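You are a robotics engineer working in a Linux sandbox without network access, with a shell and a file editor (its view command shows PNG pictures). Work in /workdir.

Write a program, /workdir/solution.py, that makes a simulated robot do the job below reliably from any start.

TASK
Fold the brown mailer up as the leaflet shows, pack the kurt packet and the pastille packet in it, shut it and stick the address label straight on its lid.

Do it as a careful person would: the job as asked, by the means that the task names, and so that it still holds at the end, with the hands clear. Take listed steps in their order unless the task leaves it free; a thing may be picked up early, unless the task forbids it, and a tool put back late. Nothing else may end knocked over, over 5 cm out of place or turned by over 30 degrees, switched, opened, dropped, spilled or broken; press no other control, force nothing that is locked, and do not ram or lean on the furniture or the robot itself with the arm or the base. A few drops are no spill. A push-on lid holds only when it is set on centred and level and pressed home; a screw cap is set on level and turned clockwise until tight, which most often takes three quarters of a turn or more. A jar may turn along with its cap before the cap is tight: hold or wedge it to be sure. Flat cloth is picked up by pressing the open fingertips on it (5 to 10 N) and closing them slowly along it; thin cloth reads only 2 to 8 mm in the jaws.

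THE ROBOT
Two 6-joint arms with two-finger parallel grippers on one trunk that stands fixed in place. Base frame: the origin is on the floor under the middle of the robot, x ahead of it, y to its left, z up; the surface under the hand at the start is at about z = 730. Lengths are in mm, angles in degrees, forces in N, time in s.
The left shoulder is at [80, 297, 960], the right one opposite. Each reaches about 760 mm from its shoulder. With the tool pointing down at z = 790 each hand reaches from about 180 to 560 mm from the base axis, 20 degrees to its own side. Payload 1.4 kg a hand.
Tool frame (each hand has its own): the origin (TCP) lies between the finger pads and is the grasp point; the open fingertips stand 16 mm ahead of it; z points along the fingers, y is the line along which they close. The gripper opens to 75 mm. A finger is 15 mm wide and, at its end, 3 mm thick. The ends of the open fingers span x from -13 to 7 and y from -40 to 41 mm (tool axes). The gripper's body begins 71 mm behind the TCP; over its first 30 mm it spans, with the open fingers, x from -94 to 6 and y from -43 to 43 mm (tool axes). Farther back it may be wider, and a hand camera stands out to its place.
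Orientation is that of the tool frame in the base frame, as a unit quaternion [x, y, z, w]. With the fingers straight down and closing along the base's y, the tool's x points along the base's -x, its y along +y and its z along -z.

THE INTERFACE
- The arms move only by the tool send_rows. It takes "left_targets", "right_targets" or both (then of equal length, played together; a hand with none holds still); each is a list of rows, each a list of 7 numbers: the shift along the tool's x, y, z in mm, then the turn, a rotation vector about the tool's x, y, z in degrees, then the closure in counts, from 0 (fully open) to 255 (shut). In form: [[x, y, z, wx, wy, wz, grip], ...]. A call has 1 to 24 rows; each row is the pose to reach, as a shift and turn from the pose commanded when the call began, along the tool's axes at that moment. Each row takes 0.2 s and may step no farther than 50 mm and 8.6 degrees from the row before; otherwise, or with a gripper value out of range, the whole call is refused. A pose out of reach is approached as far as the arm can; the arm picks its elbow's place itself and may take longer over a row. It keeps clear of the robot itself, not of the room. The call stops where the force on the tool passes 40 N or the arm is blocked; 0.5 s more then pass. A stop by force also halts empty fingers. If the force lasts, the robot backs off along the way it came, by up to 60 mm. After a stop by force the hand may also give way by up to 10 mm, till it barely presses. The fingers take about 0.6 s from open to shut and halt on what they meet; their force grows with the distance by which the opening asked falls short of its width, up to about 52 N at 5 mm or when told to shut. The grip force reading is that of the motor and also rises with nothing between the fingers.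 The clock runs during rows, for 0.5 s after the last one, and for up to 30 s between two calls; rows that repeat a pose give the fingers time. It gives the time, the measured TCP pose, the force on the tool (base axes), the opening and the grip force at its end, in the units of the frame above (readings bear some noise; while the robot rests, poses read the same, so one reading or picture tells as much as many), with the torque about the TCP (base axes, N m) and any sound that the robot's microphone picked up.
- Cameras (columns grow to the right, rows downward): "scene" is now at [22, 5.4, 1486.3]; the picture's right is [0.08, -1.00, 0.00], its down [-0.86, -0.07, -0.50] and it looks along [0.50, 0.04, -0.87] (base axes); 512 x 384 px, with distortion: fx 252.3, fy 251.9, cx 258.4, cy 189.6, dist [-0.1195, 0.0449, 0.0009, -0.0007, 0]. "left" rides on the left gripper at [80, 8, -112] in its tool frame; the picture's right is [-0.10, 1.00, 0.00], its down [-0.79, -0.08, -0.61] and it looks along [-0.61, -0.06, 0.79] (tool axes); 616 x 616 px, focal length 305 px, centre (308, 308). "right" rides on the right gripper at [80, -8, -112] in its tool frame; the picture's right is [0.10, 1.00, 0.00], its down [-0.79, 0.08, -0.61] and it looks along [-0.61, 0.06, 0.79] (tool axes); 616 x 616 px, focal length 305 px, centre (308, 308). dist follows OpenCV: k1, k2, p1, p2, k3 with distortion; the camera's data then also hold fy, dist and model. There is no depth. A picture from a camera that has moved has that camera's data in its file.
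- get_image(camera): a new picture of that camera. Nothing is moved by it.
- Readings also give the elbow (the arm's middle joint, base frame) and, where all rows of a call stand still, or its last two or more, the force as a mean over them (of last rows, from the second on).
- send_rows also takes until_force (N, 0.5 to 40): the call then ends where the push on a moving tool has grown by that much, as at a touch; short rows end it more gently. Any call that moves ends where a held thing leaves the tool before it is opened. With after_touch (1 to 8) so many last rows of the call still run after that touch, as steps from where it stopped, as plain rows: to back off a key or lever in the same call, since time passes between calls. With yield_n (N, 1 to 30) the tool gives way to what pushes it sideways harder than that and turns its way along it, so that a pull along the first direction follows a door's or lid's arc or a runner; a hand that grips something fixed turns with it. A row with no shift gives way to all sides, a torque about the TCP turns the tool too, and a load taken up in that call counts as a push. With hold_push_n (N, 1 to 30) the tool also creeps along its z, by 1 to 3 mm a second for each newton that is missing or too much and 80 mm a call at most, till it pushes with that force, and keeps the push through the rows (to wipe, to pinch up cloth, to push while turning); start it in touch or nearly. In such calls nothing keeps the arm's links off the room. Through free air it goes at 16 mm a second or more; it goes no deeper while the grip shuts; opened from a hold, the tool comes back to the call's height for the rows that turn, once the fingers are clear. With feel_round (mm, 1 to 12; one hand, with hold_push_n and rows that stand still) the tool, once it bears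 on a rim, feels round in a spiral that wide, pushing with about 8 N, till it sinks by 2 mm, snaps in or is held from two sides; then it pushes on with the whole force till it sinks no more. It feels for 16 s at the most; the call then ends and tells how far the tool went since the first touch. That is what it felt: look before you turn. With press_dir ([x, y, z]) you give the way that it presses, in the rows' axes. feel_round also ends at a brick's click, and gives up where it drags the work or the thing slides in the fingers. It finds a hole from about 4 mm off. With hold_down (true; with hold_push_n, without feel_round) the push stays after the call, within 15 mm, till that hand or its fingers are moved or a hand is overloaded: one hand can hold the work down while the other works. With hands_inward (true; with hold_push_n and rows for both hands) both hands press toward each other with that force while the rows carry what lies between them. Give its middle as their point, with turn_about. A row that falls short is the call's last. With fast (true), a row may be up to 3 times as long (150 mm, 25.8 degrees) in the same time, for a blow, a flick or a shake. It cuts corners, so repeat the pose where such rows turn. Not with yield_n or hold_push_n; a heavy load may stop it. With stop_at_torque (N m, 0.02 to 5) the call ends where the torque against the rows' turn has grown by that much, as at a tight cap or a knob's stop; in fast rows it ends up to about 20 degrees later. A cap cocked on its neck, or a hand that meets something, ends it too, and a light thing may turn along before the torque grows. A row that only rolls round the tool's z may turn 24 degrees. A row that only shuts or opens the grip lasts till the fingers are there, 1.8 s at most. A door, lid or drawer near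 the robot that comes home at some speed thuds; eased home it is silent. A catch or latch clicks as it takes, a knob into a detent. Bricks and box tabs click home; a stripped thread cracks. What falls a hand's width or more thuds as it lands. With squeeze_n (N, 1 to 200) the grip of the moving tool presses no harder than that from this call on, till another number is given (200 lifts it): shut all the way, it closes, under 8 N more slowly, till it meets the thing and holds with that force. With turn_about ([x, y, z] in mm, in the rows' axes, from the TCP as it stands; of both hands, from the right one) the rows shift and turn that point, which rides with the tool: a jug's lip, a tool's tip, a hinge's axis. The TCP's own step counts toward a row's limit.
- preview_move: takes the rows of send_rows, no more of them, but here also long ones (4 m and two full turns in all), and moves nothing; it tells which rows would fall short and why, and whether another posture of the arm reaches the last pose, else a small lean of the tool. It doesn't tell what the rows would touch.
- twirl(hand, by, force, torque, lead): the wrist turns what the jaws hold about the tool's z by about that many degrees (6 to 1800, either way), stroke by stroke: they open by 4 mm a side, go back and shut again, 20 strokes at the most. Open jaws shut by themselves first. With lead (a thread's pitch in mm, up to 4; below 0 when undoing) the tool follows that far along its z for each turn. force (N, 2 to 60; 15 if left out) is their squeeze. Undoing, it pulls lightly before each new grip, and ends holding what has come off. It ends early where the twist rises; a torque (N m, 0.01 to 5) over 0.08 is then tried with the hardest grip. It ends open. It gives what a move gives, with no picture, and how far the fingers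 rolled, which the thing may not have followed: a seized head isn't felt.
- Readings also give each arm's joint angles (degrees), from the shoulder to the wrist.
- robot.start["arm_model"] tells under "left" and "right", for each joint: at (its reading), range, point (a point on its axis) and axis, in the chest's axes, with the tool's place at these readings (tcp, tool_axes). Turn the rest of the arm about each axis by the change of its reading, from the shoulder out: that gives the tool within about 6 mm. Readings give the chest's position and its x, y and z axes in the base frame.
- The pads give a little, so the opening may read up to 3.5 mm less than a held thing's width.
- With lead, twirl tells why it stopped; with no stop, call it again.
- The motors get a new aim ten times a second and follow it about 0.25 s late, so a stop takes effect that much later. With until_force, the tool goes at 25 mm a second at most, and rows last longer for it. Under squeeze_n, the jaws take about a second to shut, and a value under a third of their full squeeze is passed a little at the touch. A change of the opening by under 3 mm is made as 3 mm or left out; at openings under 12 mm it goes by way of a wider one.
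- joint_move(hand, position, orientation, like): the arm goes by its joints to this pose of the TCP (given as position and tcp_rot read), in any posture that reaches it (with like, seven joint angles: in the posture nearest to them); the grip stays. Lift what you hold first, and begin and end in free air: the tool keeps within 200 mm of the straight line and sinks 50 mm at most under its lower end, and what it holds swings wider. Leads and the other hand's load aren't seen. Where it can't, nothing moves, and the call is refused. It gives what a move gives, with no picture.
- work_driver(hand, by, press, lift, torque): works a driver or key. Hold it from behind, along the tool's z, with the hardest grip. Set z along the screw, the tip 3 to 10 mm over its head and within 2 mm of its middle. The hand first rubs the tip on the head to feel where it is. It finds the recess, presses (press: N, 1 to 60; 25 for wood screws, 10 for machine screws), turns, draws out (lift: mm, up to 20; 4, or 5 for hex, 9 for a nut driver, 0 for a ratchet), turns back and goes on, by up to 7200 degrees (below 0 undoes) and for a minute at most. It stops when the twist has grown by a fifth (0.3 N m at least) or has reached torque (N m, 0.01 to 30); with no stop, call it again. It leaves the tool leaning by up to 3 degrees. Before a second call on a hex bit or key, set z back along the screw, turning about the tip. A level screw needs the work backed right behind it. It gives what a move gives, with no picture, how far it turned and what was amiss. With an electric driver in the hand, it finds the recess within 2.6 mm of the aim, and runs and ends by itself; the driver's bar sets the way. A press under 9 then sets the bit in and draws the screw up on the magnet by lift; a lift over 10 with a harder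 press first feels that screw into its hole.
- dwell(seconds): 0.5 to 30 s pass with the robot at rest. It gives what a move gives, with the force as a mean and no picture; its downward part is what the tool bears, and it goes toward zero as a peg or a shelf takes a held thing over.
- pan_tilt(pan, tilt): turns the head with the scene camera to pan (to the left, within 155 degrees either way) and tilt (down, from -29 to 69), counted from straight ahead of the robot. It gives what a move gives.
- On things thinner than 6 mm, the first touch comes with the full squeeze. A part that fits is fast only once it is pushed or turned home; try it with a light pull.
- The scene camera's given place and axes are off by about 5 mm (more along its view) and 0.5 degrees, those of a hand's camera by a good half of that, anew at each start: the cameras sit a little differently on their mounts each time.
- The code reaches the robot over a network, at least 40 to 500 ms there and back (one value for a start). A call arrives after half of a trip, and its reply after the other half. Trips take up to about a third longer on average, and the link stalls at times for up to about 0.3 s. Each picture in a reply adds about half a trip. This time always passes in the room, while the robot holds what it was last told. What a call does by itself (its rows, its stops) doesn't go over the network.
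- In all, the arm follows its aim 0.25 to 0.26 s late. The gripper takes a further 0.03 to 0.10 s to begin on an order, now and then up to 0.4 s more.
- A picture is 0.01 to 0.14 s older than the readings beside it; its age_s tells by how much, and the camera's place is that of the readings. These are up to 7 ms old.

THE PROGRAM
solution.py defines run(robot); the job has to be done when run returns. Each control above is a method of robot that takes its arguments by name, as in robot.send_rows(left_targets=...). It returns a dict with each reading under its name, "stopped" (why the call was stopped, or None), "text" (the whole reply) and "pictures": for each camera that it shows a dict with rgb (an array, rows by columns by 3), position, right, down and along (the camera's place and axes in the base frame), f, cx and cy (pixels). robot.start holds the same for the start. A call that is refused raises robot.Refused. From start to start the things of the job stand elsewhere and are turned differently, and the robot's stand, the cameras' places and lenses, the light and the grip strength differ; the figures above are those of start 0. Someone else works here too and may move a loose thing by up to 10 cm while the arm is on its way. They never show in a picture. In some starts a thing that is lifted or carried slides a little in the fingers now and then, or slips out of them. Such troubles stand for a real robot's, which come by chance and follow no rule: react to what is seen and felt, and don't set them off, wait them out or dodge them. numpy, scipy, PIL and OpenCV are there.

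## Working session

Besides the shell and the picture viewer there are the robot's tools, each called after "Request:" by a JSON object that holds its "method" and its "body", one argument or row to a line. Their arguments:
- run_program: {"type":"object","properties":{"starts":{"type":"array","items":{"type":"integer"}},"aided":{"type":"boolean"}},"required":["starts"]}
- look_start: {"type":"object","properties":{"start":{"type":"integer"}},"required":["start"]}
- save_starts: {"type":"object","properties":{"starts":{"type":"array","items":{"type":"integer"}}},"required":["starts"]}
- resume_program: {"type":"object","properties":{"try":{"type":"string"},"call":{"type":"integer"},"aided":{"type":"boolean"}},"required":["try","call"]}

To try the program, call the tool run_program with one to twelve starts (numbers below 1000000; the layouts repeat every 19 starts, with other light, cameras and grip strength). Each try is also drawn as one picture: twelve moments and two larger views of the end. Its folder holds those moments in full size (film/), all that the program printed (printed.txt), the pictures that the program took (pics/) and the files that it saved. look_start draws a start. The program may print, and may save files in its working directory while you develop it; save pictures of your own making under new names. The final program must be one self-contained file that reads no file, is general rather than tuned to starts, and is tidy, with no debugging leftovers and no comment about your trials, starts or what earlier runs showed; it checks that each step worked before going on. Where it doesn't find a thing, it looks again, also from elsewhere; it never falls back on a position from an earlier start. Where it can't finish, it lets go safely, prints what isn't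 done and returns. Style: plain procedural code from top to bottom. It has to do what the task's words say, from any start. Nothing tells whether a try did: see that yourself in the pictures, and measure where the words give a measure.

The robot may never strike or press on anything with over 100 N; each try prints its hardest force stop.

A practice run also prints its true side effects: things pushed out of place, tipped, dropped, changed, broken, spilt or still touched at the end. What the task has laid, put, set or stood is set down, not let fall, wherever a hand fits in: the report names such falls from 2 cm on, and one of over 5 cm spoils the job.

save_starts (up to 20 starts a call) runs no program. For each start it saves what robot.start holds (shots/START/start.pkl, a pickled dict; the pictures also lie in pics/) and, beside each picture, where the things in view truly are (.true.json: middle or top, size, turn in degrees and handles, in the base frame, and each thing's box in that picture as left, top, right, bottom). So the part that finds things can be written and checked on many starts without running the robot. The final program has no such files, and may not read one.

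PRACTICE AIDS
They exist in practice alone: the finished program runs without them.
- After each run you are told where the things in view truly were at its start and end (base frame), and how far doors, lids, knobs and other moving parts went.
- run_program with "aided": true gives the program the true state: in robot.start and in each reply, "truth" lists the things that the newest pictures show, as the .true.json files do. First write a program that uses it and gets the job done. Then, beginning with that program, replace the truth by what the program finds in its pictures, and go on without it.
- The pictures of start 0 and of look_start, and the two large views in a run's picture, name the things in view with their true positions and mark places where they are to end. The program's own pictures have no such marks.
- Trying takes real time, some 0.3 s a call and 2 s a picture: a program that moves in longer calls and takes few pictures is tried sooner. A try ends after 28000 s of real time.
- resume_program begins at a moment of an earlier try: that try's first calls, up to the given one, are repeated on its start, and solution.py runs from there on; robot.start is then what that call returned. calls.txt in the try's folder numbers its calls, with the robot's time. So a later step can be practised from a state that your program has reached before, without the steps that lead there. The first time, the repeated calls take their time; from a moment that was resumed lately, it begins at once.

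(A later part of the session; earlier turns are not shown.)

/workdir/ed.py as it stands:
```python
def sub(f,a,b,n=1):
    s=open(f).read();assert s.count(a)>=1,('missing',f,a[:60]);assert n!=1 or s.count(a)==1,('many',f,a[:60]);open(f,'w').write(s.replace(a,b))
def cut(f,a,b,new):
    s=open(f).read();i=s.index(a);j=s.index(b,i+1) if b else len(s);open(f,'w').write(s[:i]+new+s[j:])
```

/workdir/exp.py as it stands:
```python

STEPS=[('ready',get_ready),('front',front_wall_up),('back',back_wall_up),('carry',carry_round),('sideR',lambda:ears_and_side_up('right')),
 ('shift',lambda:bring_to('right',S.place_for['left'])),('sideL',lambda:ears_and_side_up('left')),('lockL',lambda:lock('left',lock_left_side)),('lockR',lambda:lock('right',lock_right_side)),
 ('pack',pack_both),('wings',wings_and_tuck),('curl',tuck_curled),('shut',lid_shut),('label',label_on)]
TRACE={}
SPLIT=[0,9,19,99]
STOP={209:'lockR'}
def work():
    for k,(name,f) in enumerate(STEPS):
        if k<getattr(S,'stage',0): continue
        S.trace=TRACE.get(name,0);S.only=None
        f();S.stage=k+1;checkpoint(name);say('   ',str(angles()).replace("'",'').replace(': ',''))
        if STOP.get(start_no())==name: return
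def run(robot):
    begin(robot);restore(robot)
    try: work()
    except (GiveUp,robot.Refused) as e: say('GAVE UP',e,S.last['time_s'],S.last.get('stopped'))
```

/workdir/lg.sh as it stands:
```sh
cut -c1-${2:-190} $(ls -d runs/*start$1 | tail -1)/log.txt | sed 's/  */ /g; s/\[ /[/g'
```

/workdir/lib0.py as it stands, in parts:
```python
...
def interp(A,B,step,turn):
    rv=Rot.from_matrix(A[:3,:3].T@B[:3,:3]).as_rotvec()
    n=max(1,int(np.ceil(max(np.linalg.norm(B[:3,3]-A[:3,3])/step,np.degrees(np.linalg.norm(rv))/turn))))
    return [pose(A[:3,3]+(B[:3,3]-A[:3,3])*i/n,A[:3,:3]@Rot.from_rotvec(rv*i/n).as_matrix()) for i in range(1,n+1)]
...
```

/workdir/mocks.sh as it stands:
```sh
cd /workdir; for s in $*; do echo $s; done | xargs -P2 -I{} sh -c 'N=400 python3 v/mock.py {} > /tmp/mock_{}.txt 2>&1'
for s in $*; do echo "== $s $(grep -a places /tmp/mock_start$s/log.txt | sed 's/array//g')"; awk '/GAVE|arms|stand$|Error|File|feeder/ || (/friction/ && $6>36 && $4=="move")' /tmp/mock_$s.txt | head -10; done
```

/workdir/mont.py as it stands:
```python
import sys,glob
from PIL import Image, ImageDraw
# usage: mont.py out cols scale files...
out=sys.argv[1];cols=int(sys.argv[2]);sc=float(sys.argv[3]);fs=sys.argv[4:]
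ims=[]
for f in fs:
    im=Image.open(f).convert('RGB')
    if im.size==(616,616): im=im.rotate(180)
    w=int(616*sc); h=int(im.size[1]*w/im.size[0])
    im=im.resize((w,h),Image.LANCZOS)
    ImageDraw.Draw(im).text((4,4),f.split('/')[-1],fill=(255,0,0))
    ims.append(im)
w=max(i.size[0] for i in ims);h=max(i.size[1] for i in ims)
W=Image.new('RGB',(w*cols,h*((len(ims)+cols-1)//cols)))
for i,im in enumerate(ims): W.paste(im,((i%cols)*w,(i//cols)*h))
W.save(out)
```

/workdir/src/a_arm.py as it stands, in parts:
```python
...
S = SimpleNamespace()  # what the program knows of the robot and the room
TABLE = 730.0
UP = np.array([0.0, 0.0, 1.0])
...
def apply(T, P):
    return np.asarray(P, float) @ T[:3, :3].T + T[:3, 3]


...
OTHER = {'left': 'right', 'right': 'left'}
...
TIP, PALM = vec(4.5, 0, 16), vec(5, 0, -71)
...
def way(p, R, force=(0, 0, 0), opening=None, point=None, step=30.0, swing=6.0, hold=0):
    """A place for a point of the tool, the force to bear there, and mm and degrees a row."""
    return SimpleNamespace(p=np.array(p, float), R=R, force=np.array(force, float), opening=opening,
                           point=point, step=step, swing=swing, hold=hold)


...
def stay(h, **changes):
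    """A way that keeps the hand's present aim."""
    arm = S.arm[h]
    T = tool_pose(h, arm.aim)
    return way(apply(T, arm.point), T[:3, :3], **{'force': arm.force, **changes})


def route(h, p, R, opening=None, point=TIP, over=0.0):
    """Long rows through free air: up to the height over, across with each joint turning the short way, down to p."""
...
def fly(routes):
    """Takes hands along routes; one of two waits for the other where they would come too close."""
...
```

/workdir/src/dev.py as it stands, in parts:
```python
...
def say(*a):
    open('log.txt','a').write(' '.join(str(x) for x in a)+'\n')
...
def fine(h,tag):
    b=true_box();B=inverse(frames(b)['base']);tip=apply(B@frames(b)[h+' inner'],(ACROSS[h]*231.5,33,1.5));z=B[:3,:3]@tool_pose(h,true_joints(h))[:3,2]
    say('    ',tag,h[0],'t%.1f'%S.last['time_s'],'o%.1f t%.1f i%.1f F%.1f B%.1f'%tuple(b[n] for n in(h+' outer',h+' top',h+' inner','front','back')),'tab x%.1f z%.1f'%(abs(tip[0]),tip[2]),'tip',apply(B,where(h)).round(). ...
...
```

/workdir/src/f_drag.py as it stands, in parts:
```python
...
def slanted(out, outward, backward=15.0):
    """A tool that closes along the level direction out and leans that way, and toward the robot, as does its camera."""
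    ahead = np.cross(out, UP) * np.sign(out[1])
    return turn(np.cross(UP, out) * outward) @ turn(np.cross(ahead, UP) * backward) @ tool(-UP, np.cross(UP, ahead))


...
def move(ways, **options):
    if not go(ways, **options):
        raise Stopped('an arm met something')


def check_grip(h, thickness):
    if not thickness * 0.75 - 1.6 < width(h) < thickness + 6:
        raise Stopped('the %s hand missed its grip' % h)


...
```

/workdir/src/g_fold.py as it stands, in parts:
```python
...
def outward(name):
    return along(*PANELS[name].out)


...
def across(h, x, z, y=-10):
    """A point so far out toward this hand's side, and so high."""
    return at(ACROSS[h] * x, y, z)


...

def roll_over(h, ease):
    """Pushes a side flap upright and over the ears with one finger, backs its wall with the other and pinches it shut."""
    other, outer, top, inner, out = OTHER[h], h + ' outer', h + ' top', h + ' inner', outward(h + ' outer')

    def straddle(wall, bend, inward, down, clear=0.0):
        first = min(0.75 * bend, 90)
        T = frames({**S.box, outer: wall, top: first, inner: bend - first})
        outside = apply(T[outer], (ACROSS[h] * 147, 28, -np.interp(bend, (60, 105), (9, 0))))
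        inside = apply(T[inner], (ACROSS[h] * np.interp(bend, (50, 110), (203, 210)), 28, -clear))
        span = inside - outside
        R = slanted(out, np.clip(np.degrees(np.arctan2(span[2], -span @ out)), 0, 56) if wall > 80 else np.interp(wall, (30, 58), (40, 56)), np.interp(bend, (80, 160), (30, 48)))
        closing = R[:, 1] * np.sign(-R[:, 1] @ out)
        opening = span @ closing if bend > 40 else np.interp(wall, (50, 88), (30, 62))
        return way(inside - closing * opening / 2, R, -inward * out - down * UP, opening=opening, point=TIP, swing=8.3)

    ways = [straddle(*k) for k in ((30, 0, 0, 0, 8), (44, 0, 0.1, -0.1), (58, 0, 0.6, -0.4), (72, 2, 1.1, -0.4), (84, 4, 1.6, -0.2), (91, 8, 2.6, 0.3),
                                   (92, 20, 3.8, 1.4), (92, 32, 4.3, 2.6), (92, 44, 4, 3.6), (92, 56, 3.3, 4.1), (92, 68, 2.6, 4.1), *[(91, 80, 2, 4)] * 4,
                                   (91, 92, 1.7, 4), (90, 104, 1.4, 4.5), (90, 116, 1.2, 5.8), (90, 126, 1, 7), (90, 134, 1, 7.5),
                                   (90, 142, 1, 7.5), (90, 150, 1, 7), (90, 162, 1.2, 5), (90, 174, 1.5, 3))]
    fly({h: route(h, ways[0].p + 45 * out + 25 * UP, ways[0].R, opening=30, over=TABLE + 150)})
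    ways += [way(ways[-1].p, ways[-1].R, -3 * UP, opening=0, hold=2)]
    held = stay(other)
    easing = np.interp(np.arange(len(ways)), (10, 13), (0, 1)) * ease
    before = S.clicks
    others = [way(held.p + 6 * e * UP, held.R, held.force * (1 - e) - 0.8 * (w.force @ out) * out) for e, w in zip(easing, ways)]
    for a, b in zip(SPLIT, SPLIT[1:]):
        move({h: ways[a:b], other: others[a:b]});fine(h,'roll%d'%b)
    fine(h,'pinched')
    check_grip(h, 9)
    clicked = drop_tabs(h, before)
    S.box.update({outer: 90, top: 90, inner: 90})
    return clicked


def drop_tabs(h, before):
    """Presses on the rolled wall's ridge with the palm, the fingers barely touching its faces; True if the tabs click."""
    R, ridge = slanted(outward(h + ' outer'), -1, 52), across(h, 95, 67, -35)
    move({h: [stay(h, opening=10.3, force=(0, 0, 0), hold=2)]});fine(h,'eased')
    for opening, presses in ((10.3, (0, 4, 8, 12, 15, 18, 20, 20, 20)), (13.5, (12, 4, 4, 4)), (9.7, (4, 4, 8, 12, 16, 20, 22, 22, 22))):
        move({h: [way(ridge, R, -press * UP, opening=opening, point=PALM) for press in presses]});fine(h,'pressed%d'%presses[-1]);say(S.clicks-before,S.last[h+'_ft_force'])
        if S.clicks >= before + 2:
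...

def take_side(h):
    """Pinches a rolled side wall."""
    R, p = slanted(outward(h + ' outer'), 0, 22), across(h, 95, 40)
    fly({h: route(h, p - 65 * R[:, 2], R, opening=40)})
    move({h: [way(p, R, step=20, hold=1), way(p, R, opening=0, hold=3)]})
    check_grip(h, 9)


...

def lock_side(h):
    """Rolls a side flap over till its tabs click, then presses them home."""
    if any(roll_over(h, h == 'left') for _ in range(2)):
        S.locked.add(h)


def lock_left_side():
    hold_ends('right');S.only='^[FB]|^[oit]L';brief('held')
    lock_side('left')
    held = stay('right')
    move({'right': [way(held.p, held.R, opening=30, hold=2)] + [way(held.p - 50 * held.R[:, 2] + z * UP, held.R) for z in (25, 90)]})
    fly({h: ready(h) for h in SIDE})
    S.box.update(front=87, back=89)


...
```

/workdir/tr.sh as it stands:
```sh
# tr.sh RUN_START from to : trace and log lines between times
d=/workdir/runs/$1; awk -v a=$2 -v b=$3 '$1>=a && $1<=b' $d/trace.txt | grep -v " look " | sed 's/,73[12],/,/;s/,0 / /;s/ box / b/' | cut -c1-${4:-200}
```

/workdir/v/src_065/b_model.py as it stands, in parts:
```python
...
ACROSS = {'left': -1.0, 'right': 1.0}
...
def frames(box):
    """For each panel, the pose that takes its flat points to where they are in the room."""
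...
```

```bash
cd /workdir; python3 - <<'E'
from ed import *
cut('src/g_fold.py','def roll_over(h, ease):','def take_side(h):','''def roll_over(h, ease):
    """Pushes a side flap upright and over the ears with one finger, backs its wall with the other and pinches it shut."""
    other, outer, top, inner, out = OTHER[h], h + ' outer', h + ' top', h + ' inner', outward(h + ' outer')

    def straddle(wall, bend, inward, down, clear=0.0):
        first = min(0.75 * bend, 90)
        T = frames({**S.box, outer: wall, top: first, inner: bend - first})
        outside = apply(T[outer], (ACROSS[h] * 147, 28, -np.interp(bend, (60, 100), (9, 0))))
        inside = apply(T[inner], (ACROSS[h] * np.interp(bend, (50, 110), (197, 210)), 28, -clear))
        span = inside - outside
        outward_lean = np.clip(np.degrees(np.arctan2(span[2], -span @ out)), 0, np.interp(wall, (30, 58), (40, 56)))
        R = slanted(out, outward_lean, np.interp(bend, (100, 160), (30, 48)))
        closing = R[:, 1] * np.sign(-R[:, 1] @ out)
        opening = span @ closing if bend > 40 else np.interp(wall, (50, 88), (30, 56))
        return way(inside - closing * opening / 2, R, -inward * out - down * UP, opening=min(75, opening), point=TIP, swing=8.3)

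    bent = S.box[top] + S.box[inner]
    if bent < 60:
        steps = [(30, 0, 0, 0, 8), (44, 0, 0.1, -0.1), (58, 0, 0.6, -0.4), (72, 2, 1.2, -0.4), (84, 4, 1.8, -0.2), (91, 8, 3, 0.3),
                 (92, 20, 4.4, 1.6), (92, 32, 5, 3), (92, 44, 4.6, 4.1), (92, 56, 3.7, 4.6), (92, 68, 2.8, 4.4), *[(91, 80, 2, 4.2)] * 4, (91, 92, 1.7, 4)]
    else:
        steps = [(wall, min(bent, 104), push, 0, 14) for wall, push in ((35, 0), (50, 0.5), (62, 1.5), (74, 2.3), (84, 2.8), (91, 3), (91, 3))]
    steps += [(90, 104, 1.4, 4.5), (90, 116, 1.2, 5.8), (90, 126, 1, 7), (90, 134, 1, 7.5), (90, 142, 1, 7.5), (90, 150, 1, 7), (90, 162, 1.2, 5), (90, 174, 1.5, 3)]
    ways = [straddle(*step) for step in steps]
    fly({h: route(h, ways[0].p + 45 * out + 25 * UP, ways[0].R, opening=ways[0].opening, over=TABLE + 150)})
    ways += [way(ways[-1].p, ways[-1].R, -3 * UP, opening=0, hold=2)]
    held = stay(other)
    easing = np.interp(np.arange(-len(ways), 0), (-15, -12), (0, 1)) * ease
    others = [way(held.p + 6 * e * UP, held.R, held.force * (1 - e) - 0.8 * (w.force @ out) * out) for e, w in zip(easing, ways)]
    for a, b in zip(SPLIT, SPLIT[1:]):
        move({h: ways[a:b], other: others[a:b]});fine(h,'roll')
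    check_grip(h, 9)
    S.box.update({outer: 90, top: 85, inner: 93})


def drop_tabs(h):
    """Keeps a light pinch on the rolled wall and presses on its ridge with the palm till the tabs click."""
    def pressing(press, backward=51, **more):
        return way(across(h, 95, 67, -35), slanted(outward(h + ' outer'), -1, backward), -press * UP, point=PALM, **more)

    hardest = 20
    for squeeze in (4, 7, 3, 5):
        move({h: stay(h, hold=1)}, squeeze_n=squeeze);fine(h,'eased')
        move({h: [pressing(press) for press in (4, 9, 13, 17, hardest)] + [pressing(hardest, backward) for backward in (53, 55, 55)]});fine(h,'pressed%d'%hardest);say(S.clicks,S.last[h+'_ft_force'])
        if S.clicks >= 2:
            S.locked.add(h)
            break
        hardest += np.clip(33 - np.linalg.norm(S.last[h + '_ft_force']), 0, 4)
        move({h: [pressing(10, 55), pressing(3, 53), pressing(3, hold=1)]}, squeeze_n=200);fine(h,'again')
    last = stay(h)
    move({h: [way(last.p, last.R, -10 * UP), way(last.p, last.R, -3 * UP, opening=24, hold=1)] + [way(last.p + z * UP, last.R) for z in (10, 75)]}, squeeze_n=200);fine(h,'let go')


''')
cut('src/g_fold.py','def lock_side(h):','def lock_left_side():','''def lock_side(h):
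    S.clicks = 0
    roll_over(h, h == 'left')
    drop_tabs(h)


''')
E
sed -i "s/^SPLIT=.*/SPLIT=[0,9,-6,99]/" exp.py; sh mk.sh; sh mocks.sh 0 10; grep -a -E "beyond|mock ok" /tmp/mock_0.txt /tmp/mock_10.txt | head
```

```text
== 0 places [410. -15.  -4.] {'right': ([430.,  65., -90.]), 'left': ([430., -35., -90.])}
  GRAZE feeder t53 cal gap 13 at [  88. -256.   85.]
  GRAZE feeder t56 cal gap 17 at [  89. -253.   87.]
== 10 places [410.  85.  -4.] {'right': ([430., 185., -90.]), 'left': ([430. ,  52.5, -90. ])}
  GRAZE feeder t67 cal gap 21 at [ 113. -224.   87.]
  GRAZE feeder t69 cal gap 18 at [ 104. -237.   91.]
  GRAZE feeder t71 cal gap 22 at [  92. -251.   97.]
  GRAZE friction t188 move right 45 [37. 75. 38. 35. 77. 45.] fold_ears
  GRAZE feeder t410 bend_tuck gap 22 at [202. -23.  78.]
/tmp/mock_0.txt:beyond reach right [388.6 -22.  864.1] [ 15.3  51.3 133.6 -89.1  31.1  96.8]
/tmp/mock_0.txt:beyond reach right [388.6 -22.  864.1] [ 15.3  51.3 133.6 -89.1  31.1  96.8]
/tmp/mock_0.txt:beyond reach right [388.6 -22.  864.1] [ 15.3  51.3 133.6 -89.1  31.1  96.8]
/tmp/mock_0.txt:beyond reach right [388.6 -22.  864.1] [ 15.3  51.3 133.6 -89.1  31.1  96.8]
/tmp/mock_0.txt:beyond reach right [388.6 -22.  864.1] [ 15.3  51.3 133.6 -89.1  31.1  96.8]
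/tmp/mock_0.txt:beyond reach right [388.6 -22.  864.1] [ 15.3  51.3 133.6 -89.1  31.1  96.8]
/tmp/mock_0.txt:beyond reach right [388.6 -22.  864.1] [ 15.3  51.3 133.6 -89.1  31.1  96.8]
/tmp/mock_0.txt:beyond reach right [388.6 -22.  864.1] [ 15.3  51.3 133.6 -89.1  31.1  96.8]
/tmp/mock_0.txt:mock ok: 492 s, 193 calls, 70 pictures
/tmp/mock_10.txt:beyond reach right [388.6 -22.  864.1] [ 15.3  51.3 133.6 -89.1  31.1  96.8]
```

Request:
{"method": "resume_program", "body": {
  "try": "065_start209",
  "call": 204,
  "aided": true
}}

```text
start 209: the program ran to its end; ended at 428 s after 41 calls; force stops 0; side effects: none; picture: runs/069_start209/film.png
truly, at the start (base frame, mm): brown mailer middle [418.0, 52.0, 731.0], turned -132.0 degrees; kurt packet middle [549.0, 519.0, 740.0], turned 119.0 degrees; brown mailer inside top [421.0, 49.0, 733.0], turned -132.0 degrees; pastille packet middle [305.0, 373.0, 739.0], turned 162.0 degrees; address label middle [431.0, -371.0, 805.0], turned -67.0 degrees; label feeder middle [462.0, -358.0, 767.0], turned -67.0 degrees; brown mailer left front ear middle [429.0, 207.0, 731.0], turned to -0.0 degrees (shut 90.0, open 0.0); brown mailer front wall middle [347.0, 115.0, 731.0], turned to 0.0 degrees (shut 90.0, open 0.0); brown mailer left outer wall middle [504.0, 149.0, 731.0], turned to 0.0 degrees (shut 90.0, open 0.0); brown mailer left wall top middle [527.0, 175.0, 731.0], turned to 0.0 degrees (shut 90.0, open 0.0); brown mailer right front ear middle [265.0, 22.0, 731.0], turned to -0.0 degrees (shut 90.0, open 0.0); brown mailer left inner wall middle [550.0, 201.0, 731.0], turned to 0.0 degrees (shut 90.0, open 0.0); brown mailer right outer wall middle [332.0, -45.0, 731.0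], turned to 0.0 degrees (shut 90.0, open 0.0); brown mailer left back ear middle [570.0, 82.0, 731.0], turned to 0.0 degrees (shut 90.0, open 0.0); brown mailer back wall middle [490.0, -11.0, 731.0], turned to -0.0 degrees (shut 90.0, open 0.0); brown mailer right wall top middle [309.0, -71.0, 731.0], turned to 0.0 degrees (shut 90.0, open 0.0)
truly, at the end (base frame, mm): brown mailer middle [464.0, 33.0, 731.0], turned -87.0 degrees; kurt packet middle [549.0, 519.0, 740.0], turned 119.0 degrees; brown mailer inside top [468.0, 33.0, 733.0], turned -87.0 degrees; pastille packet middle [305.0, 373.0, 739.0], turned 162.0 degrees; address label middle [431.0, -371.0, 805.0], turned -67.0 degrees; brown mailer left lid wing middle [527.0, 147.0, 858.0], turned to -1.4 degrees (shut 90.0, open 0.0); brown mailer right lid wing middle [538.0, -74.0, 858.0], turned to -1.2 degrees (shut 90.0, open 0.0); brown mailer right wall top middle [469.0, -62.0, 794.0], turned to 92.1 degrees (shut 90.0, open 0.0); brown mailer left wall top middle [459.0, 128.0, 794.0], turned to 91.4 degrees (shut 90.0, open 0.0); brown mailer right outer wall middle [469.0, -66.0, 763.0], turned to 89.6 degrees (shut 90.0, open 0.0); brown mailer left outer wall middle [459.0, 131.0, 763.0], turned to 89.6 degrees (shut 90.0, open 0.0); brown mailer right inner wall middle [469.0, -58.0, 763.0], turned to 87.2 degrees (shut 90.0, open 0.0); brown mailer left inner wall middle [459.0, 124.0, 763.0], turned to 87.9 degrees (shut 90.0, open 0.0); brown mailer left back ear middle [495.0, 130.0, 762.0], turned to 89.6 degrees (shut 90.0, open 0.0); brown mailer right back ear middle [505.0, -60.0, 762.0], turned to 89.6 degrees (shut 90.0, open 0.0); label feeder middle [462.0, -358.0, 767.0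], turned -67.0 degrees
truly, parts that move: brown mailer left front ear turns from 90 (shut) to 0 (open) degrees: -0 at the start, -0 to 90 on the way, 89.6 at the end; brown mailer front wall turns from 90 (shut) to 0 (open) degrees: 0 at the start, 0 to 92.1 on the way, 89.1 at the end; brown mailer left outer wall turns from 90 (shut) to 0 (open) degrees: 0 at the start, 0 to 90.4 on the way, 89.6 at the end; brown mailer left wall top turns from 90 (shut) to 0 (open) degrees: 0 at the start, 0 to 98 on the way, 91.4 at the end; brown mailer right front ear turns from 90 (shut) to 0 (open) degrees: -0 at the start, -0 to 90 on the way, 89.6 at the end; brown mailer left inner wall turns from 90 (shut) to 0 (open) degrees: 0 at the start, 0 to 109 on the way, 87.9 at the end; brown mailer right outer wall turns from 90 (shut) to 0 (open) degrees: 0 at the start, 0 to 90.4 on the way, 89.6 at the end; brown mailer left back ear turns from 90 (shut) to 0 (open) degrees: 0 at the start, 0 to 90 on the way, 89.6 at the end
```

```bash
cd /workdir; sh lg.sh 209 150 | sed 's/F88.0 B88.0//; s/ z -763.*//' | head -50
```

```text
RESTORED /workdir/ck/209_345.7.pkl 346.2
 held t363.5 l aim[-73 -59 97] off[6 12 6] w50 box [8 1 1] -0 B88 F92 oL38
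 roll l t370.4 o90.4 t41.5 i12.4  tab x41.7 z106.6 tip [-90 23 70] tilt -43 w53.6 g1 boxtilt 0
 roll l t373.8 o88.7 t98.0 i43.6 F88.0 B87.3 tab x52.2 z15.0 tip [-84 16 30] tilt -1 w43.6 g0 boxtilt 0
 roll l t376.6 o90.1 t71.2 i109.0  tab x91.8 z3.4 tip [-101 13 15] tilt -0 w8.5 g43 boxtilt 0
 eased l t377.7 o90.0 t71.6 i108.5  tab x91.7 z3.4 tip [-101 13 15] tilt -0 w9.2 g6 boxtilt 0
 TEXT 380.5 ['heard: click, click']
 pressed20 l t380.5 o90.4 t92.7 i87.8  tab x91.8 z0.8 tip [-99 -50 70] tilt 2 w10.4 g6 boxtilt 0
2 [-6.9, 1.9, 31.2]
 let go l t382.7 o89.6 t92.8 i86.5  tab x90.4 z0.9 tip [-90 -41 150] tilt 2 w24.2 g0 boxtilt 1
 LOOK 14 t389 share 0.88 x 445(441) y -33(-36) yaw -95(-94) left outer 90(90) left top 95(93) left inner 95(95) front 88(88) back 86(86)
CHECKPOINT lockL 388.6
 {tL93, wL-2, oR35, feR82, feL90, oL90, beR83}
 LOOK 15 t399 share 0.49 x 432(425) y 46(41) yaw -93(-90)
 roll r t406.0 o90.4 t41.6 i12.2 F87.7 B89.0 tab x41.7 z106.7 tip [78 26 71] tilt -41 w53.0 g0 boxtilt 0 z 0.0 -763 0.0
 roll r t409.3 o90.4 t99.5 i32.0 F87.0 B87.0 tab x43.7 z21.0 tip [71 22 37] tilt 0 w43.2 g1 boxtilt 0
 roll r t411.6 o90.1 t70.3 i109.8 F87.1 B87.0 tab x91.7 z3.5 tip [91 19 22] tilt 2 w8.6 g44 boxtilt 0 z 0.0 0.0 0.0
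 eased r t412.6 o89.9 t72.7 i107.5 F87.1 B87.0 tab x91.7 z3.3 tip [92 19 22] tilt 2 w9.4 g6 boxtilt 0 z 0.0 0.0 0.0
 TEXT 415.4 ['heard: click, click']
 pressed20 r t415.4 o89.9 t91.7 i88.8 F87.0 B88.1 tab x91.8 z1.0 tip [86 -47 67] tilt 2 w9.8 g5 boxtilt 0
2 [-3.6, 0.9, 29.1]
 let go r t417.7 o89.6 t92.1 i87.2 F87.0 B89.0 tab x90.4 z1.0 tip [86 -33 147] tilt 2 w23.9 g0 boxtilt 0
 LOOK 16 t427 share 0.95 x 469(464) y 35(33) yaw -87(-87) right outer 90(90) right top 76(92) right inner 112(87) front 89(89) back 88(88)
CHECKPOINT lockR 426.9
 {wL-1, wR-1, tR92, tL91, oR90, oL90, iR87, iL88, beL90, beR90}
```

```bash
cd /workdir; echo 210; sh tr.sh 065_start210 250 280 170; echo 214; grep -a -n -E "CHECK|LOOK|FAIL|GAVE" runs/065_start214/log.txt | tail -8 | cut -c1-220; echo 220;  grep -a -n -E "CHECK|LOOK|FAIL|GAVE|TEXT" runs/065_start220/log.txt | tail -12 | cut -c1-220
```

```text
210
251.3 fold_ears R 124,-44,105 o-4,2,3 f-2,-3,-3 w0 L 17,-10,5 o2,-1 f0,1,18 w0 b431,71,-90,0 F52 feR86 lid0
253.7 fold_ears R 168,95,35 o1,-2 f0,2,2 w0 b431,71,-90,0 
260.2 fold_ears R 128,60,113 o-3,4,5 f-1,-2,-3 w0 b431,72,-90 B32 beR86
261.9 fold_ears L 23,2,118 o7,12,12 f0,-2,-3 w0 b431,72,-90 
267.8 take_front STOP L -41,-86,83 o0,0 f-1,0,-2 w60 R 239,-20,33 o0,0,0 f1,-2,4 w74 b431,72,-90,0 
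270.1 recover L -55,-83,140 o1,2,10 f1,-1,-6 w70 R 267,-30,136 o1,8,6 f0,-1,-3 w75 b431,72,-90 beR0
276.2 take_front STOP L -38,-79,98 o0,0 f0,0,-5 w60 R 245,-25,30 o0,0,0 f-1,-2,0 w74 b431,72,-90,0 beR86
278.5 recover L -48,-75,154 o4,4,19 f1,-2,-3 w70 R 269,-34,135 o-1,9,5 f0,-1,-4 w75 b431,72,-90 
214
36:CHECKPOINT shift 302.2
38:  LOOK 12 t324 share 0.72 x 433(441) y 9(9) yaw -89(-89) front 46(53) back 27(25) left front ear 0(86) left back ear -3(-1)
39:  FAILED {'left front ear': 0, 'left back ear': -3}
40:  LOOK 13 t346 share 0.75 x 434(441) y 9(10) yaw -89(-89) front 40(52) back 27(25) left front ear 0(90) left back ear -3(-1)
41:  FAILED {'left front ear': 0, 'left back ear': -3}
42:  LOOK 14 t369 share 0.76 x 434(441) y 9(10) yaw -89(-89) front 16(51) back 26(24) left front ear 0(94) left back ear -3(-1)
43:  FAILED {'left front ear': 0, 'left back ear': -3}
44:GAVE UP an ear stays out 368.9 None
220
31:  LOOK 8 t258 share 0.72 x 428(422) y 46(50) yaw -89(-87) front 6(68) back 43(42) right outer 38(38)
32:CHECKPOINT sideR 257.8
34:  LOOK 9 t272 share 0.56 x 431(427) y -27(-22) yaw -89(-88) front 18(18) back 44(44)
35:CHECKPOINT shift 271.8
37:  LOOK 10 t294 share 0.88 x 432(427) y -29(-24) yaw -88(-87) front 37(31) back 35(34) left front ear 87(89) left back ear 86(84)
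38:  LOOK 11 t314 share 0.90 x 429(424) y -28(-24) yaw -89(-88) front 30(31) back 36(34) left outer -0(-0)
39:  FAILED {'left outer': 0}
40:  LOOK 12 t332 share 0.88 x 420(415) y -29(-25) yaw -91(-90) front 31(31) back 37(36) left outer -0(-0)
41:  FAILED {'left outer': 0}
42:  LOOK 13 t350 share 0.86 x 412(407) y -30(-25) yaw -92(-91) front 30(31) back 37(36) left outer -0(-0)
43:  FAILED {'left outer': 0}
44:GAVE UP a side wall stays down 350.2 None
```

```bash
cd /workdir; cat src/c_see.py; python3 mont.py /tmp/m.png 1 1 runs/065_start214/look12.jpg runs/065_start220/look08.jpg
```

```text
# ---------------------------------------------------------------- pictures

def given_pose(picture):
    U, _, V = np.linalg.svd(np.column_stack([picture[k] for k in ('right', 'down', 'along')]))
    return pose(picture['position'], U @ V)


def camera_pose(view, err=None):
    err = S.err[view.name] if err is None else err
    if view.name == 'scene':
        return view.given @ nudge(err)
    return tool_pose(view.name, view.q[view.name], err) @ S.mount[view.name] @ nudge(err[12:])


def pivot_of(view):
    """The point about which this camera's errors turn it."""
    return (view.given if view.name == 'scene' else tool_pose(view.name, view.q[view.name]))[:3, 3]


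def pixels(view, camera, P):
    """Where points of the room show in the picture."""
    D = (P - camera[:3, 3]) @ camera[:3, :3]
    depth = np.maximum(D[..., 2], 5)
    x, y = D[..., 0] / depth, D[..., 1] / depth
    if view.dist is not None:
        k1, k2, p1, p2, _ = view.dist
        r2 = np.minimum(x * x + y * y, 2)
        grow = 1 + k1 * r2 + k2 * r2 * r2
        x, y = x * grow + 2 * p1 * x * y + p2 * (r2 + 2 * x * x), y * grow + p1 * (r2 + 2 * y * y) + 2 * p2 * x * y
    return np.stack([x, y], -1) * view.focal + view.centre


def sample(image, uv):
    return map_coordinates(image, [uv[..., 1], uv[..., 0]], order=1, mode='constant', cval=np.nan)


def make_view(name, picture, q, openings):
    rgb = picture['rgb']
    soft = cv2.GaussianBlur(rgb.astype(np.float32), (0, 0), 0.5 if name == 'scene' else 0.8) + 4
    view = SimpleNamespace(name=name, rgb=rgb, q=q, given=given_pose(picture), dist=picture.get('dist'),
                           focal=vec(picture['f'], picture.get('fy', picture['f'])),
                           centre=vec(picture['cx'], picture['cy']) - 0.5,
                           red=np.log(soft[..., 0] / soft[..., 2]), light=np.log(soft.mean(2)))
    hidden, camera = np.zeros(rgb.shape[:2], np.uint8), camera_pose(view)
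    for h in SIDE:
        B = balls(h, q[h], openings[h])[:10 if h == name else None]
        if name == 'scene':
            B = np.vstack([B, np.linspace(B[-4], B[-5], 9), np.linspace(B[-4], np.r_[shoulder(h), 50], 9)])
        depth = (B[:, :3] - camera[:3, 3]) @ camera[:3, 2]
        for uv, r, d in zip(pixels(view, camera, B[:, :3]), B[:, 3], depth):
            if d > r:
                cv2.circle(hidden, tuple(np.rint(uv).astype(int).tolist()), int(view.focal[0] * r / d) + 1, 1, -1)
    view.hidden = hidden > 0
    return view


def take_view(name):
    picture, q = get_picture(name), {h: true_joints(h) for h in SIDE}
    if name in SIDE:
        q[name] += plain_joints(name, given_pose(picture) @ inverse(S.mount[name])) - joints(name)
    return make_view(name, picture, q, {h: width(h) for h in SIDE})


def silhouette(view, camera, box, shrink=1):
    mask = np.zeros([n // shrink for n in view.red.shape], np.uint8)
    for T, slab in zip(frames(box).values(), SLABS):
        uv = (pixels(view, camera, apply(T, slab)) + 0.5) / shrink - 0.5
        for face in np.rint(uv.clip(-4000, 4000) * 16).astype(np.int32):
            cv2.fillPoly(mask, [face], 1, shift=4)
    return mask


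def sort_pixels(view, camera, box):
    """Marks each pixel as card (1), not card (-1) or unknown (0), by the colours round the mailer's likely place."""
    grow = 25 if view.name == 'scene' else 91
    inside = silhouette(view, camera, box)
    near = cv2.dilate(inside, np.ones((grow, grow), np.uint8)).astype(bool) & ~view.hidden
    view.kind, view.shrink = np.zeros(view.red.shape, np.float32), 1 if view.name == 'scene' else 4
    if near.any():
        near &= view.light > np.percentile(view.light[near], 90) - 1.8
    if min((near & (inside == k)).sum() for k in (0, 1)) > 200:
        low, high = np.percentile(view.red[near & (inside == 0)], 20), np.percentile(view.red[near & (inside == 1)], 65)
        for _ in range(4):
            card = view.red > (low + high) / 2
            low, high = (np.median(np.r_[view.red[near & part], low]) for part in (~card, card))
        if high - low > 0.2:
            dark = view.light < np.median(view.light[near & card]) - np.where(card, 1.6, 0.4)
            view.kind[:] = np.where(card, 1, -1) * ~(view.hidden | dark | (view.red > high + 0.55))
    view.coarse = cv2.resize(view.kind, [n // view.shrink for n in view.kind.shape[::-1]], interpolation=cv2.INTER_AREA)


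def find_edges(view, camera, box, reach):
    """Pairs points of the mailer's outline with edges between card and not card, within reach pixels."""
    panel, P = np.tile(EDGE_PANEL, 2), np.vstack([EDGE_POINT, EDGE_POINT + CARD * UP])
    world = placed(box, panel, P)
    uv = pixels(view, camera, world)
    tangent = pixels(view, camera, placed(box, panel, P + np.tile(EDGE_WAY, (2, 1)))) - uv
    normal = tangent[:, ::-1] * [1, -1] / (np.linalg.norm(tangent, axis=1)[:, None] + 1e-9)
    mask = silhouette(view, camera, box).astype(np.float32)
    inside = np.nan_to_num(sample(mask, uv - 2.5 * normal) - sample(mask, uv + 2.5 * normal))
    normal *= np.sign(inside)[:, None]
    outermost = ((uv - np.roll(uv, len(EDGE_PANEL), 0)) * normal).sum(1) >= 0
    keep = (abs(inside) > 0.9) & outermost & (sample(mask, uv + 5 * normal) < 0.1) & ((world - camera[:3, 3]) @ camera[:3, 2] > 30)
    panel, P, uv, normal = panel[keep], P[keep], uv[keep], normal[keep]
    steps = np.arange(-reach - 3, reach + 3.1, 0.5)
    line = uv[:, None] + steps[None, :, None] * normal[:, None]
    red, kind = sample(view.red, line), np.nan_to_num(sample(view.kind, line))
    fall = np.nan_to_num(red[:, 4:-8] - red[:, 8:-4])
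    usable = (kind[:, :-12] > 0.5) & (kind[:, 12:] < -0.5)
    best, i = (fall * usable * (1 - 0.3 * abs(steps[6:-6]) / reach)).argmax(1), np.arange(len(uv))
    found = usable[i, best] & (fall[i, best] > 0.1) & (best > 0) & (best < fall.shape[1] - 1)
    best = best.clip(1, fall.shape[1] - 2)
    a, b, c = (fall[i, best + k] for k in (-1, 0, 1))
    offset = steps[best + 6] + (0.25 * (a - c) / np.minimum(a - 2 * b + c, -1e-6)).clip(-0.5, 0.5)
    return SimpleNamespace(view=view, panel=panel[found], P=P[found], normal=normal[found],
                           uv=(uv + normal * offset[:, None])[found], expected=panel[(kind != 0).all(1) | found])


def misses(edges, camera, box):
    return ((pixels(edges.view, camera, placed(box, edges.panel, edges.P)) - edges.uv) * edges.normal).sum(1)


def coverage(views, cameras, box):
    """Pixels of card within the mailer's outline, less those that aren't card."""
    return sum(v.coarse[silhouette(v, c, box, v.shrink) > 0].sum() for v, c in zip(views, cameras))


def fit_from(views, start, spread):
    """The state near this one that suits the pictures best, the share of its outline that is seen, and its coverage."""
    cameras, pivots, names, box = [camera_pose(v) for v in views], [pivot_of(v) for v in views], list(spread), start

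    def merit(trial):
        return coverage(views, cameras, trial) - 6 * sum(((trial[n] - start[n]) / spread[n]) ** 2 for n in names)

    for scale in (2.0, 1.0, 0.4):
        for n in names:
            if spread[n] * scale > 1.5:
                box = max(({**box, n: box[n] + d} for d in np.linspace(-1, 1, 9) * spread[n] * scale), key=merit)
    x, prior = (np.r_[[state[n] for n in names], np.zeros(6 * len(views))] for state in (box, start))
    slack = np.r_[[2 * spread[n] for n in names], np.repeat([(0.003, 0.05) if v.name == 'scene' else (0.15, 0.9) for v in views], 3)]

    def state(x):
        nudges = x[len(names):].reshape(-1, 6)
        return {**start, **dict(zip(names, x))}, [nudge(d, p) @ c for d, p, c in zip(nudges, pivots, cameras)]

    def residuals(x):
        trial, eyes = state(x)
        return np.concatenate([misses(e, c, trial) for e, c in zip(found, eyes)] + [(x - prior) / slack])

    for reach in (9, 5, 3):
        box, eyes = state(x)
        found = [find_edges(v, c, box, min(reach, 5) if v.name == 'scene' else reach) for v, c in zip(views, eyes)]
        x = robust_fit(residuals, x, (reach / 3, reach / 4), plain=len(x))
    box, eyes = state(x)
    share = (abs(residuals(x)[:-len(x)]) < 2).sum() / max(30, sum(len(e.expected) for e in found))
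    return box, share, coverage(views, eyes, box)


def fit_mailer(views, guesses, spread):
    """The best fit to the pictures from any of these states; spread tells how far each free value may be off."""
    for view in views:
        sort_pixels(view, camera_pose(view), guesses[0])
    fits = [fit_from(views, guess, spread) for guess in guesses];S.fits=fits
    return max(fits, key=lambda fit: fit[2] * (1 + fit[1] / 4))[:2]
```

View /tmp/m.png

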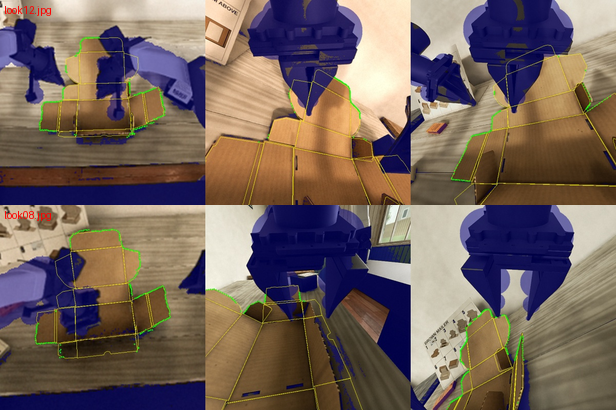

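```bash
cd /workdir; grep -a -E "LOOK" runs/065_start220/log.txt | sed -n 3,8p | cut -c1-200;  sh tr.sh 065_start220 257 314 170; echo 214;  grep -a -E "LOOK" runs/065_start214/log.txt | sed -n 7,11p | cut -c1-200; sh tr.sh 065_start214 290 325 170
```

```text
  LOOK 3 t168 share 0.90 x 419(414) y -1(2) yaw -0(1) back 11(10) front 68(68) lid 6(6)
  LOOK 4 t184 share 0.88 x 420(415) y 1(6) yaw -0(0) front 68(67) back 34(33) lid 8(9) tuck 2(-0)
  LOOK 5 t198 share 0.93 x 419(415) y 2(5) yaw -0(0) front 68(67) back 50(49) lid -3(-1) tuck -1(-1)
  LOOK 6 t216 share 0.70 x 428(422) y 44(48) yaw -90(-89) front 60(60) back 47(47)
  LOOK 7 t238 share 0.89 x 429(422) y 45(49) yaw -90(-89) front 13(52) back 35(34) right front ear 96(87) right back ear 87(84)
  LOOK 8 t258 share 0.72 x 428(422) y 46(50) yaw -89(-87) front 6(68) back 43(42) right outer 38(38)
262.1 take_front R 57,-80,82 o3,-6,-4 f-1,0,2 w60 L -201,-26,151 o0,-1,1 f0,-9,-2 w50 b422,50,-87 beR84
264.1 take_front R 58,-62,47 o-3,4,5 f4,-7,2 w2 b423,58,734,-87,2 B43 F91 oR37
266.3 slide_to R 58,-64,44 o-3,3,3 f2,-8,2 w2 b426,-22,733,-88,1 F92 feR88
268.2 slide_to R 83,-66,104 o-2,7,7 f-1,-1,-3 w50 b427,-22,-88 F68 feR87
270.8 slide_to L -191,-27,151 o2,0,1 f-2,-8,-1 w50 R 208,-37,152 o1,1,2 f-1,-8,-2 w50 b427,-22,-88 B0 F0
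275.4 fold_ears L -165,-110,35 o0,-5,-1 f1,1,3 w0 R -14,-19,25 o1,-8,-2 f-1,0,2 w0 b427,-22,-88 B43 F68
282.4 fold_ears L -125,-75,111 o5,8,6 f1,-2,-3 w0 R -18,-13,5 o-3,-3,-1 f0,1,17 w0 b427,-23,-87 F31 feL89
285.0 fold_ears L -165,97,36 o-1,-6,1 f0,1,2 w0 b427,-23,-87 tR0
291.5 fold_ears L -126,60,109 o4,4,2 f2,-1,-3 w0 b427,-24,-87 B34 beL84
293.1 fold_ears R -26,5,119 o-9,15,13 f0,0,-1 w0 b427,-24,-87 oR0
298.4 take_front R 39,-85,83 o5,-7,-3 f0,0,2 w59 L -242,-13,9 o2,-6,-2 f0,0,4 w74 b427,-24,-87 B0 tR1
300.5 take_front R 34,-66,43 o0,2,2 f3,-7,1 w0 b427,-24,-87 
301.7 raise_side R 31,-56,86 o-3,4,3 f-1,-2,-5 w0 b427,-24,-87 
303.5 slip_under L -216,-9,16 o0,-1 f-2,6,-4 w74 b427,-24,-87,0 
310.5 raise_side L -255,0,138 o0,7,6 f3,0,-4 w39 R 43,-84,23 o9,-16,-18 f1,1,3 w0 b427,-24,-87 B34 beL0
312.5 raise_side R 54,-61,103 o-5,9,6 f0,-2,-4 w49 b424,-24,-88 
214
  LOOK 7 t229 share 0.86 x 410(420) y 41(41) yaw -5(-6) front 67(66) back 46(45) lid 3(5) tuck -1(-0)
  LOOK 8 t247 share 0.62 x 424(433) y 105(105) yaw -89(-90) front 68(68) back 41(41)
  LOOK 9 t269 share 0.82 x 428(435) y 110(110) yaw -90(-91) front 49(53) back 33(31) right front ear 91(86) right back ear 87(86)
  LOOK 10 t288 share 0.73 x 430(437) y 108(109) yaw -89(-90) front 67(67) back 38(36) right outer 39(38)
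  LOOK 11 t302 share 0.55 x 433(441) y 9(10) yaw -88(-89) front 70(70) back 39(39)
292.4 take_front R 58,-79,84 o3,-7,-3 f-1,1,2 w59 L -202,-31,150 o-2,-2 f3,-9,-1 w50 b437,109,-90,0 beR86
294.4 take_front R 57,-61,46 o-3,4,5 f6,-11,1 w2 b439,115,734,-89,2 B38 F91 beR85 feR87 oR37
296.8 slide_to R 56,-63,44 o-4,6,2 f-6,6,-1 w2 b440,10,733,-89,1 F92 feR88
298.6 slide_to R 79,-66,101 o-4,8,5 f-1,-2,-2 w50 b441,10,-89 F67 feR86
301.2 slide_to L -191,-29,146 o3,-1,-4 f0,7,1 w50 R 205,-41,151 o0,-1,1 f-1,6,-1 w50 b441,10,-89 B0 F0
305.8 fold_ears L -162,-113,39 o0,-4,-3 f2,1,4 w0 R -13,-19,25 o1,-9,-2 f-1,2,3 w0 b441,10,-89 B38 F67
312.6 fold_ears L -127,-39,104 o1,6,3 f1,-2,-3 w0 R -16,-13,5 o-2,-3,-1 f0,-1,18 w0 b441,10,-89 F53 feL86
314.9 fold_ears L -168,95,34 o-3,-3,-1 f1,1,2 w0 b441,10,-89 
321.4 fold_ears L -131,63,110 o-1,6,2 f2,0,-3 w0 b441,9,-89 B25 beL-1
322.9 fold_ears R -24,2,119 o-8,13,13 f0,-1,-1 w0 b441,9,-89 
```

```bash
cd /workdir; sed -n '/^def fold_wings/,$p' src/h_pack.py; echo 212; sh tr.sh 065_start212 490 515 190; grep -a -E "LOOK|TEXT" runs/065_start212/log.txt | tail -3 | cut -c1-220
```

```text
def fold_wings():
    """Pinches both wings of the lid, turns them in and lowers the lid till they are between the side walls."""
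    start = S.box['lid']
    fly({h: route(h, on_wing(h, 0, start).p + along(55 * ACROSS[h], 0, 10), on_wing(h, 0, start).R, opening=50) for h in SIDE})
    move({h: [on_wing(h, 0, start, hold=1), on_wing(h, 0, start, opening=0, hold=3)] for h in SIDE})
    move({h: [on_wing(h, a, 0, down=1.5) for a in np.linspace(4, 98, 14)] + [on_wing(h, 98, 0, down=2, hold=1)] for h in SIDE})
    move({h: [on_wing(h, 98, a, down=np.interp(a, (0, 25), (2, 4))) for a in (4, 9, 14, 19, 24, 29, 34, 38, 42, 42)] for h in SIDE})
    S.box.update({'lid': 42, 'left wing': 88, 'right wing': 88})


def bend_tuck():
    """The right hand goes over from its wing to the tuck, bends it as far as the wrist goes and draws the lid down by it."""
    def pinch(skew, tuck, lid=42, clear=0.0, force=(0, 0, 0), **more):
        p, R = on_flap('tuck', (62, 284), vec(-sin(skew), -cos(skew), 0), vec(-1, 0, 0), lid=lid, tuck=tuck)
        return way(p - clear * R[:, 2], R, along(*force), swing=8.3, **more)

    def farthest(skew):
        return next(a for a in range(0, 71, 2) if a == 70 or margin_of('right', pinch(skew, a, 38)) < 2)

    skew = max(range(56, 79, 2), key=farthest)
    most, first = farthest(skew), pinch(skew, 0, clear=70);say('  most',most,skew)
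    move({'right': leave_wing('right', 42), 'left': [on_wing('left', 90, 42, down=4), on_wing('left', 87, 42, down=6)]})
    fly({'right': route('right', first.p, first.R, opening=70)})
    move({'right': [pinch(skew, 0, clear=30), pinch(skew, 0, hold=1), pinch(skew, 0, opening=0, hold=3)]})
    move({'left': leave_wing('left', 42), 'right': [pinch(skew, 0, force=(0, 0, -1.5))]})
    ways = [pinch(skew, a, np.interp(a, (0, 30), (42, 38)), force=(0, min(a / 30, 0.7), -0.7)) for a in np.r_[np.linspace(4, most, 9), most, most]]
    ways += [pinch(skew, tuck, lid, force=(0, 0, -down))
             for tuck, lid, down in ((most - 10, 40, 1), (36, 45, 2), (29, 51, 2.5), (22, 57, 3), (17, 61, 3), (17, 61, 3), (21, 55, 1), (23, 47, 0))]
    move({'right': ways + [pinch(skew, 22, 43), pinch(skew, 22, 43, opening=45, hold=2), pinch(skew, 22, 43, 70)]})


def upright(h, forward, aside):
    """A tool that closes from the mailer's front to its back; its top leans to the front and to its own side."""
    return turn(along(forward, 0, 0)) @ lean(S.box['yaw'] + 90 + 90 * SIDE[h], aside)


def curl_tuck():
    """The sloping back of one hand's fingers bends the tuck far under; the other hand's fingers back the lid's hinge."""
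    start, backing = S.box['tuck'], upright('left', 0, 38)

    def on_edge(tuck, push=0.0, clear=0.0):
        slope = np.interp(S.box['lid'] + tuck, (105, 130, 165), (42, 35, 10))
        R, normal = turn(along(42 - slope, 0, 0)) @ turn(along(0, 12, 0)) @ rz(S.box['yaw'] + 90) @ DOWN, along(0, cos(slope), -sin(slope))
        back = np.interp(tuck, (20, 50, 124), (20, 25, 19))
        return way(on_panel('tuck', (3, 308, 0), tuck=tuck) - clear * normal, R, push * normal, point=(-9 - 0.81 * back, 0, 16 - back))

    def behind(push=0.0, clear=0.0):
        return way(at(-2 * clear, 80 + clear, 48 + clear), backing, push * along(0, -1, -0.6))

    first = on_edge(start, clear=30)
    fly({'right': route('right', first.p, first.R, opening=0, point=first.point, over=TABLE + 225),
         'left': route('left', at(-130, 100, 90), backing, opening=0)})
    move({'left': [behind(clear=clear) for clear in (20, 10, 4, 0)], 'right': [on_edge(start, clear=clear) for clear in (30, 30, 18, 9, 3, 0)]})
    steps = [(25, 1), (32, 3.5), (40, 5.2), (48, 6.5), (56, 6.8), (65, 5.8), (75, 4.8), (85, 4.2), (95, 3.9), (105, 3.8), (115, 3.9), (124, 4),
             (124, 4), (124, 4), (110, 2.3), (92, 1), (74, 0), (60, 0)]
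    move({'right': [on_edge(*step) for step in steps], 'left': [behind(0.45 * push) for _, push in steps]})
    move({'right': [on_edge(55, clear=12), on_edge(45, clear=35)], 'left': [behind(clear=8), way(at(-40, 82, 100), backing)]})


def tuck_in():
    """One hand keeps the tuck bent under while the other lowers the lid and presses it home."""
    start, bearing = S.box['lid'], upright('left', 0, 38)

    def on_tuck(lid, tuck, push=0.0, draw=0.0, clear=0.0):
        T, R = frames({**S.box, 'lid': lid, 'tuck': tuck})['tuck'], upright('right', np.clip(lid + tuck - 100, 18, 48), 18)
        return way(pushing(apply(T, (5, 290, -clear)), R, T[:3, 2]), R, push * T[:3, 2] + draw * T[:3, 1], swing=8.3)

    def on_lid(lid, down=0.0, forward=0.0, clear=0.0):
        T = frames({**S.box, 'lid': lid})['lid']
        return way(pushing(apply(T, (-8, 189, -clear)), bearing, T[:3, 2]), bearing, along(0, -forward, -down))

    first = on_tuck(start, 58, clear=30)
    fly({'right': route('right', first.p, first.R, over=first.p[2])})
    move({'left': [on_lid(start, clear=clear) for clear in (25, 10, 3)], 'right': [on_tuck(start, 58, clear=clear) for clear in (20, 10, 3)]})
    steps = [(44, 62, 0, 0, 1.5, 0.5), (44, 72, 1.2, 0, 2.5, 1), (45, 84, 2.3, 0, 3.5, 1.6), (46, 96, 3.3, 0, 4.2, 2.2), (47, 107, 4.2, 0, 4.6, 2.6),
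             (49, 116, 4.8, 0.3, 5.2, 3), (52, 119, 5, 1, 5.5, 3), (56, 119, 5, 1.2, 5.5, 2.8), (61, 118, 5, 1.2, 5.5, 2.6), (66, 117, 4.8, 1.2, 5.4, 2.4),
             (70, 115, 4.6, 1.2, 5.2, 2.2), (70, 115, 4.6, 1.2, 5.2, 2.2), (71, 114, 4.6, 1, 5.5, 2.2), (71, 114, 4.6, 1, 5.5, 2.2)]
    move({'right': [on_tuck(*step[:4]) for step in steps], 'left': [on_lid(step[0], *step[4:]) for step in steps]})
    last = on_tuck(69, 98)
    move({'right': [on_tuck(70, 105, 2), last, way(last.p + along(0, -15, 6), last.R), way(last.p + along(30, -50, 50), last.R)],
          'left': [on_lid(72, 5.5, 1.2), on_lid(73, 5.5, 0.5), on_lid(74, 6), on_lid(75, 7)]})
    move({'left': [on_lid(a, down) for a, down in ((78, 8), (82, 9), (86, 10), (90, 11), (90, 13), (90, 13), (90, 13), (90, 13))]})
    move({'left': unpin('left', 70)})
    fly({h: ready(h) for h in SIDE})
212
492.0 put_packet L 37,-18,118 o3,1,3 f0,0,-3 w55 b470,36,-91 beL0
493.5 pack_both L -206,-39,134 o-7,0,4 f0,7,1 w55 b470,36,-91 B0 F0 beL90
498.7 fold_wings L -181,67,159 o1,-1,4 f2,-14,-3 w50 R 183,68,159 o0,1,3 f1,-15,-3 w49 b470,36,-91 beR90 lid0
501.2 fold_wings L -118,69,146 o9,-2,1 f1,13,1 w2 R 121,66,150 o-6,0,4 f0,-7 w2 b469,34,-90,0 iR0 wL-2
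504.8 fold_wings STOP L -92,36,145 o0,0 f3,6,3 w2 R 91,34,151 o0,0,0 f-5,6,4 w2 b468,35,-90,0 iR95 oR0 wL84 wR87
506.5 recover L -93,35,144 o-1,-1,-1 f3,4,1 w20 R 92,33,149 o2,-1,-2 f-3,5,1 w20 b468,35,-90 lid1 tuck-1 wL70 wR72
  LOOK 18 t495 share 0.97 x 462(470) y 38(36) yaw -91(-91)
  TEXT 504.8 ['stopped in row 15 (left hand): the arm was blocked (arm near the other arm); the commanded pose is now the measured one']
  LOOK 19 t510 share 0.78 x 459(468) y 37(35) yaw -89(-90) left wing 71(70) right wing 82(72) lid 2(1) tuck 26(-1)
```

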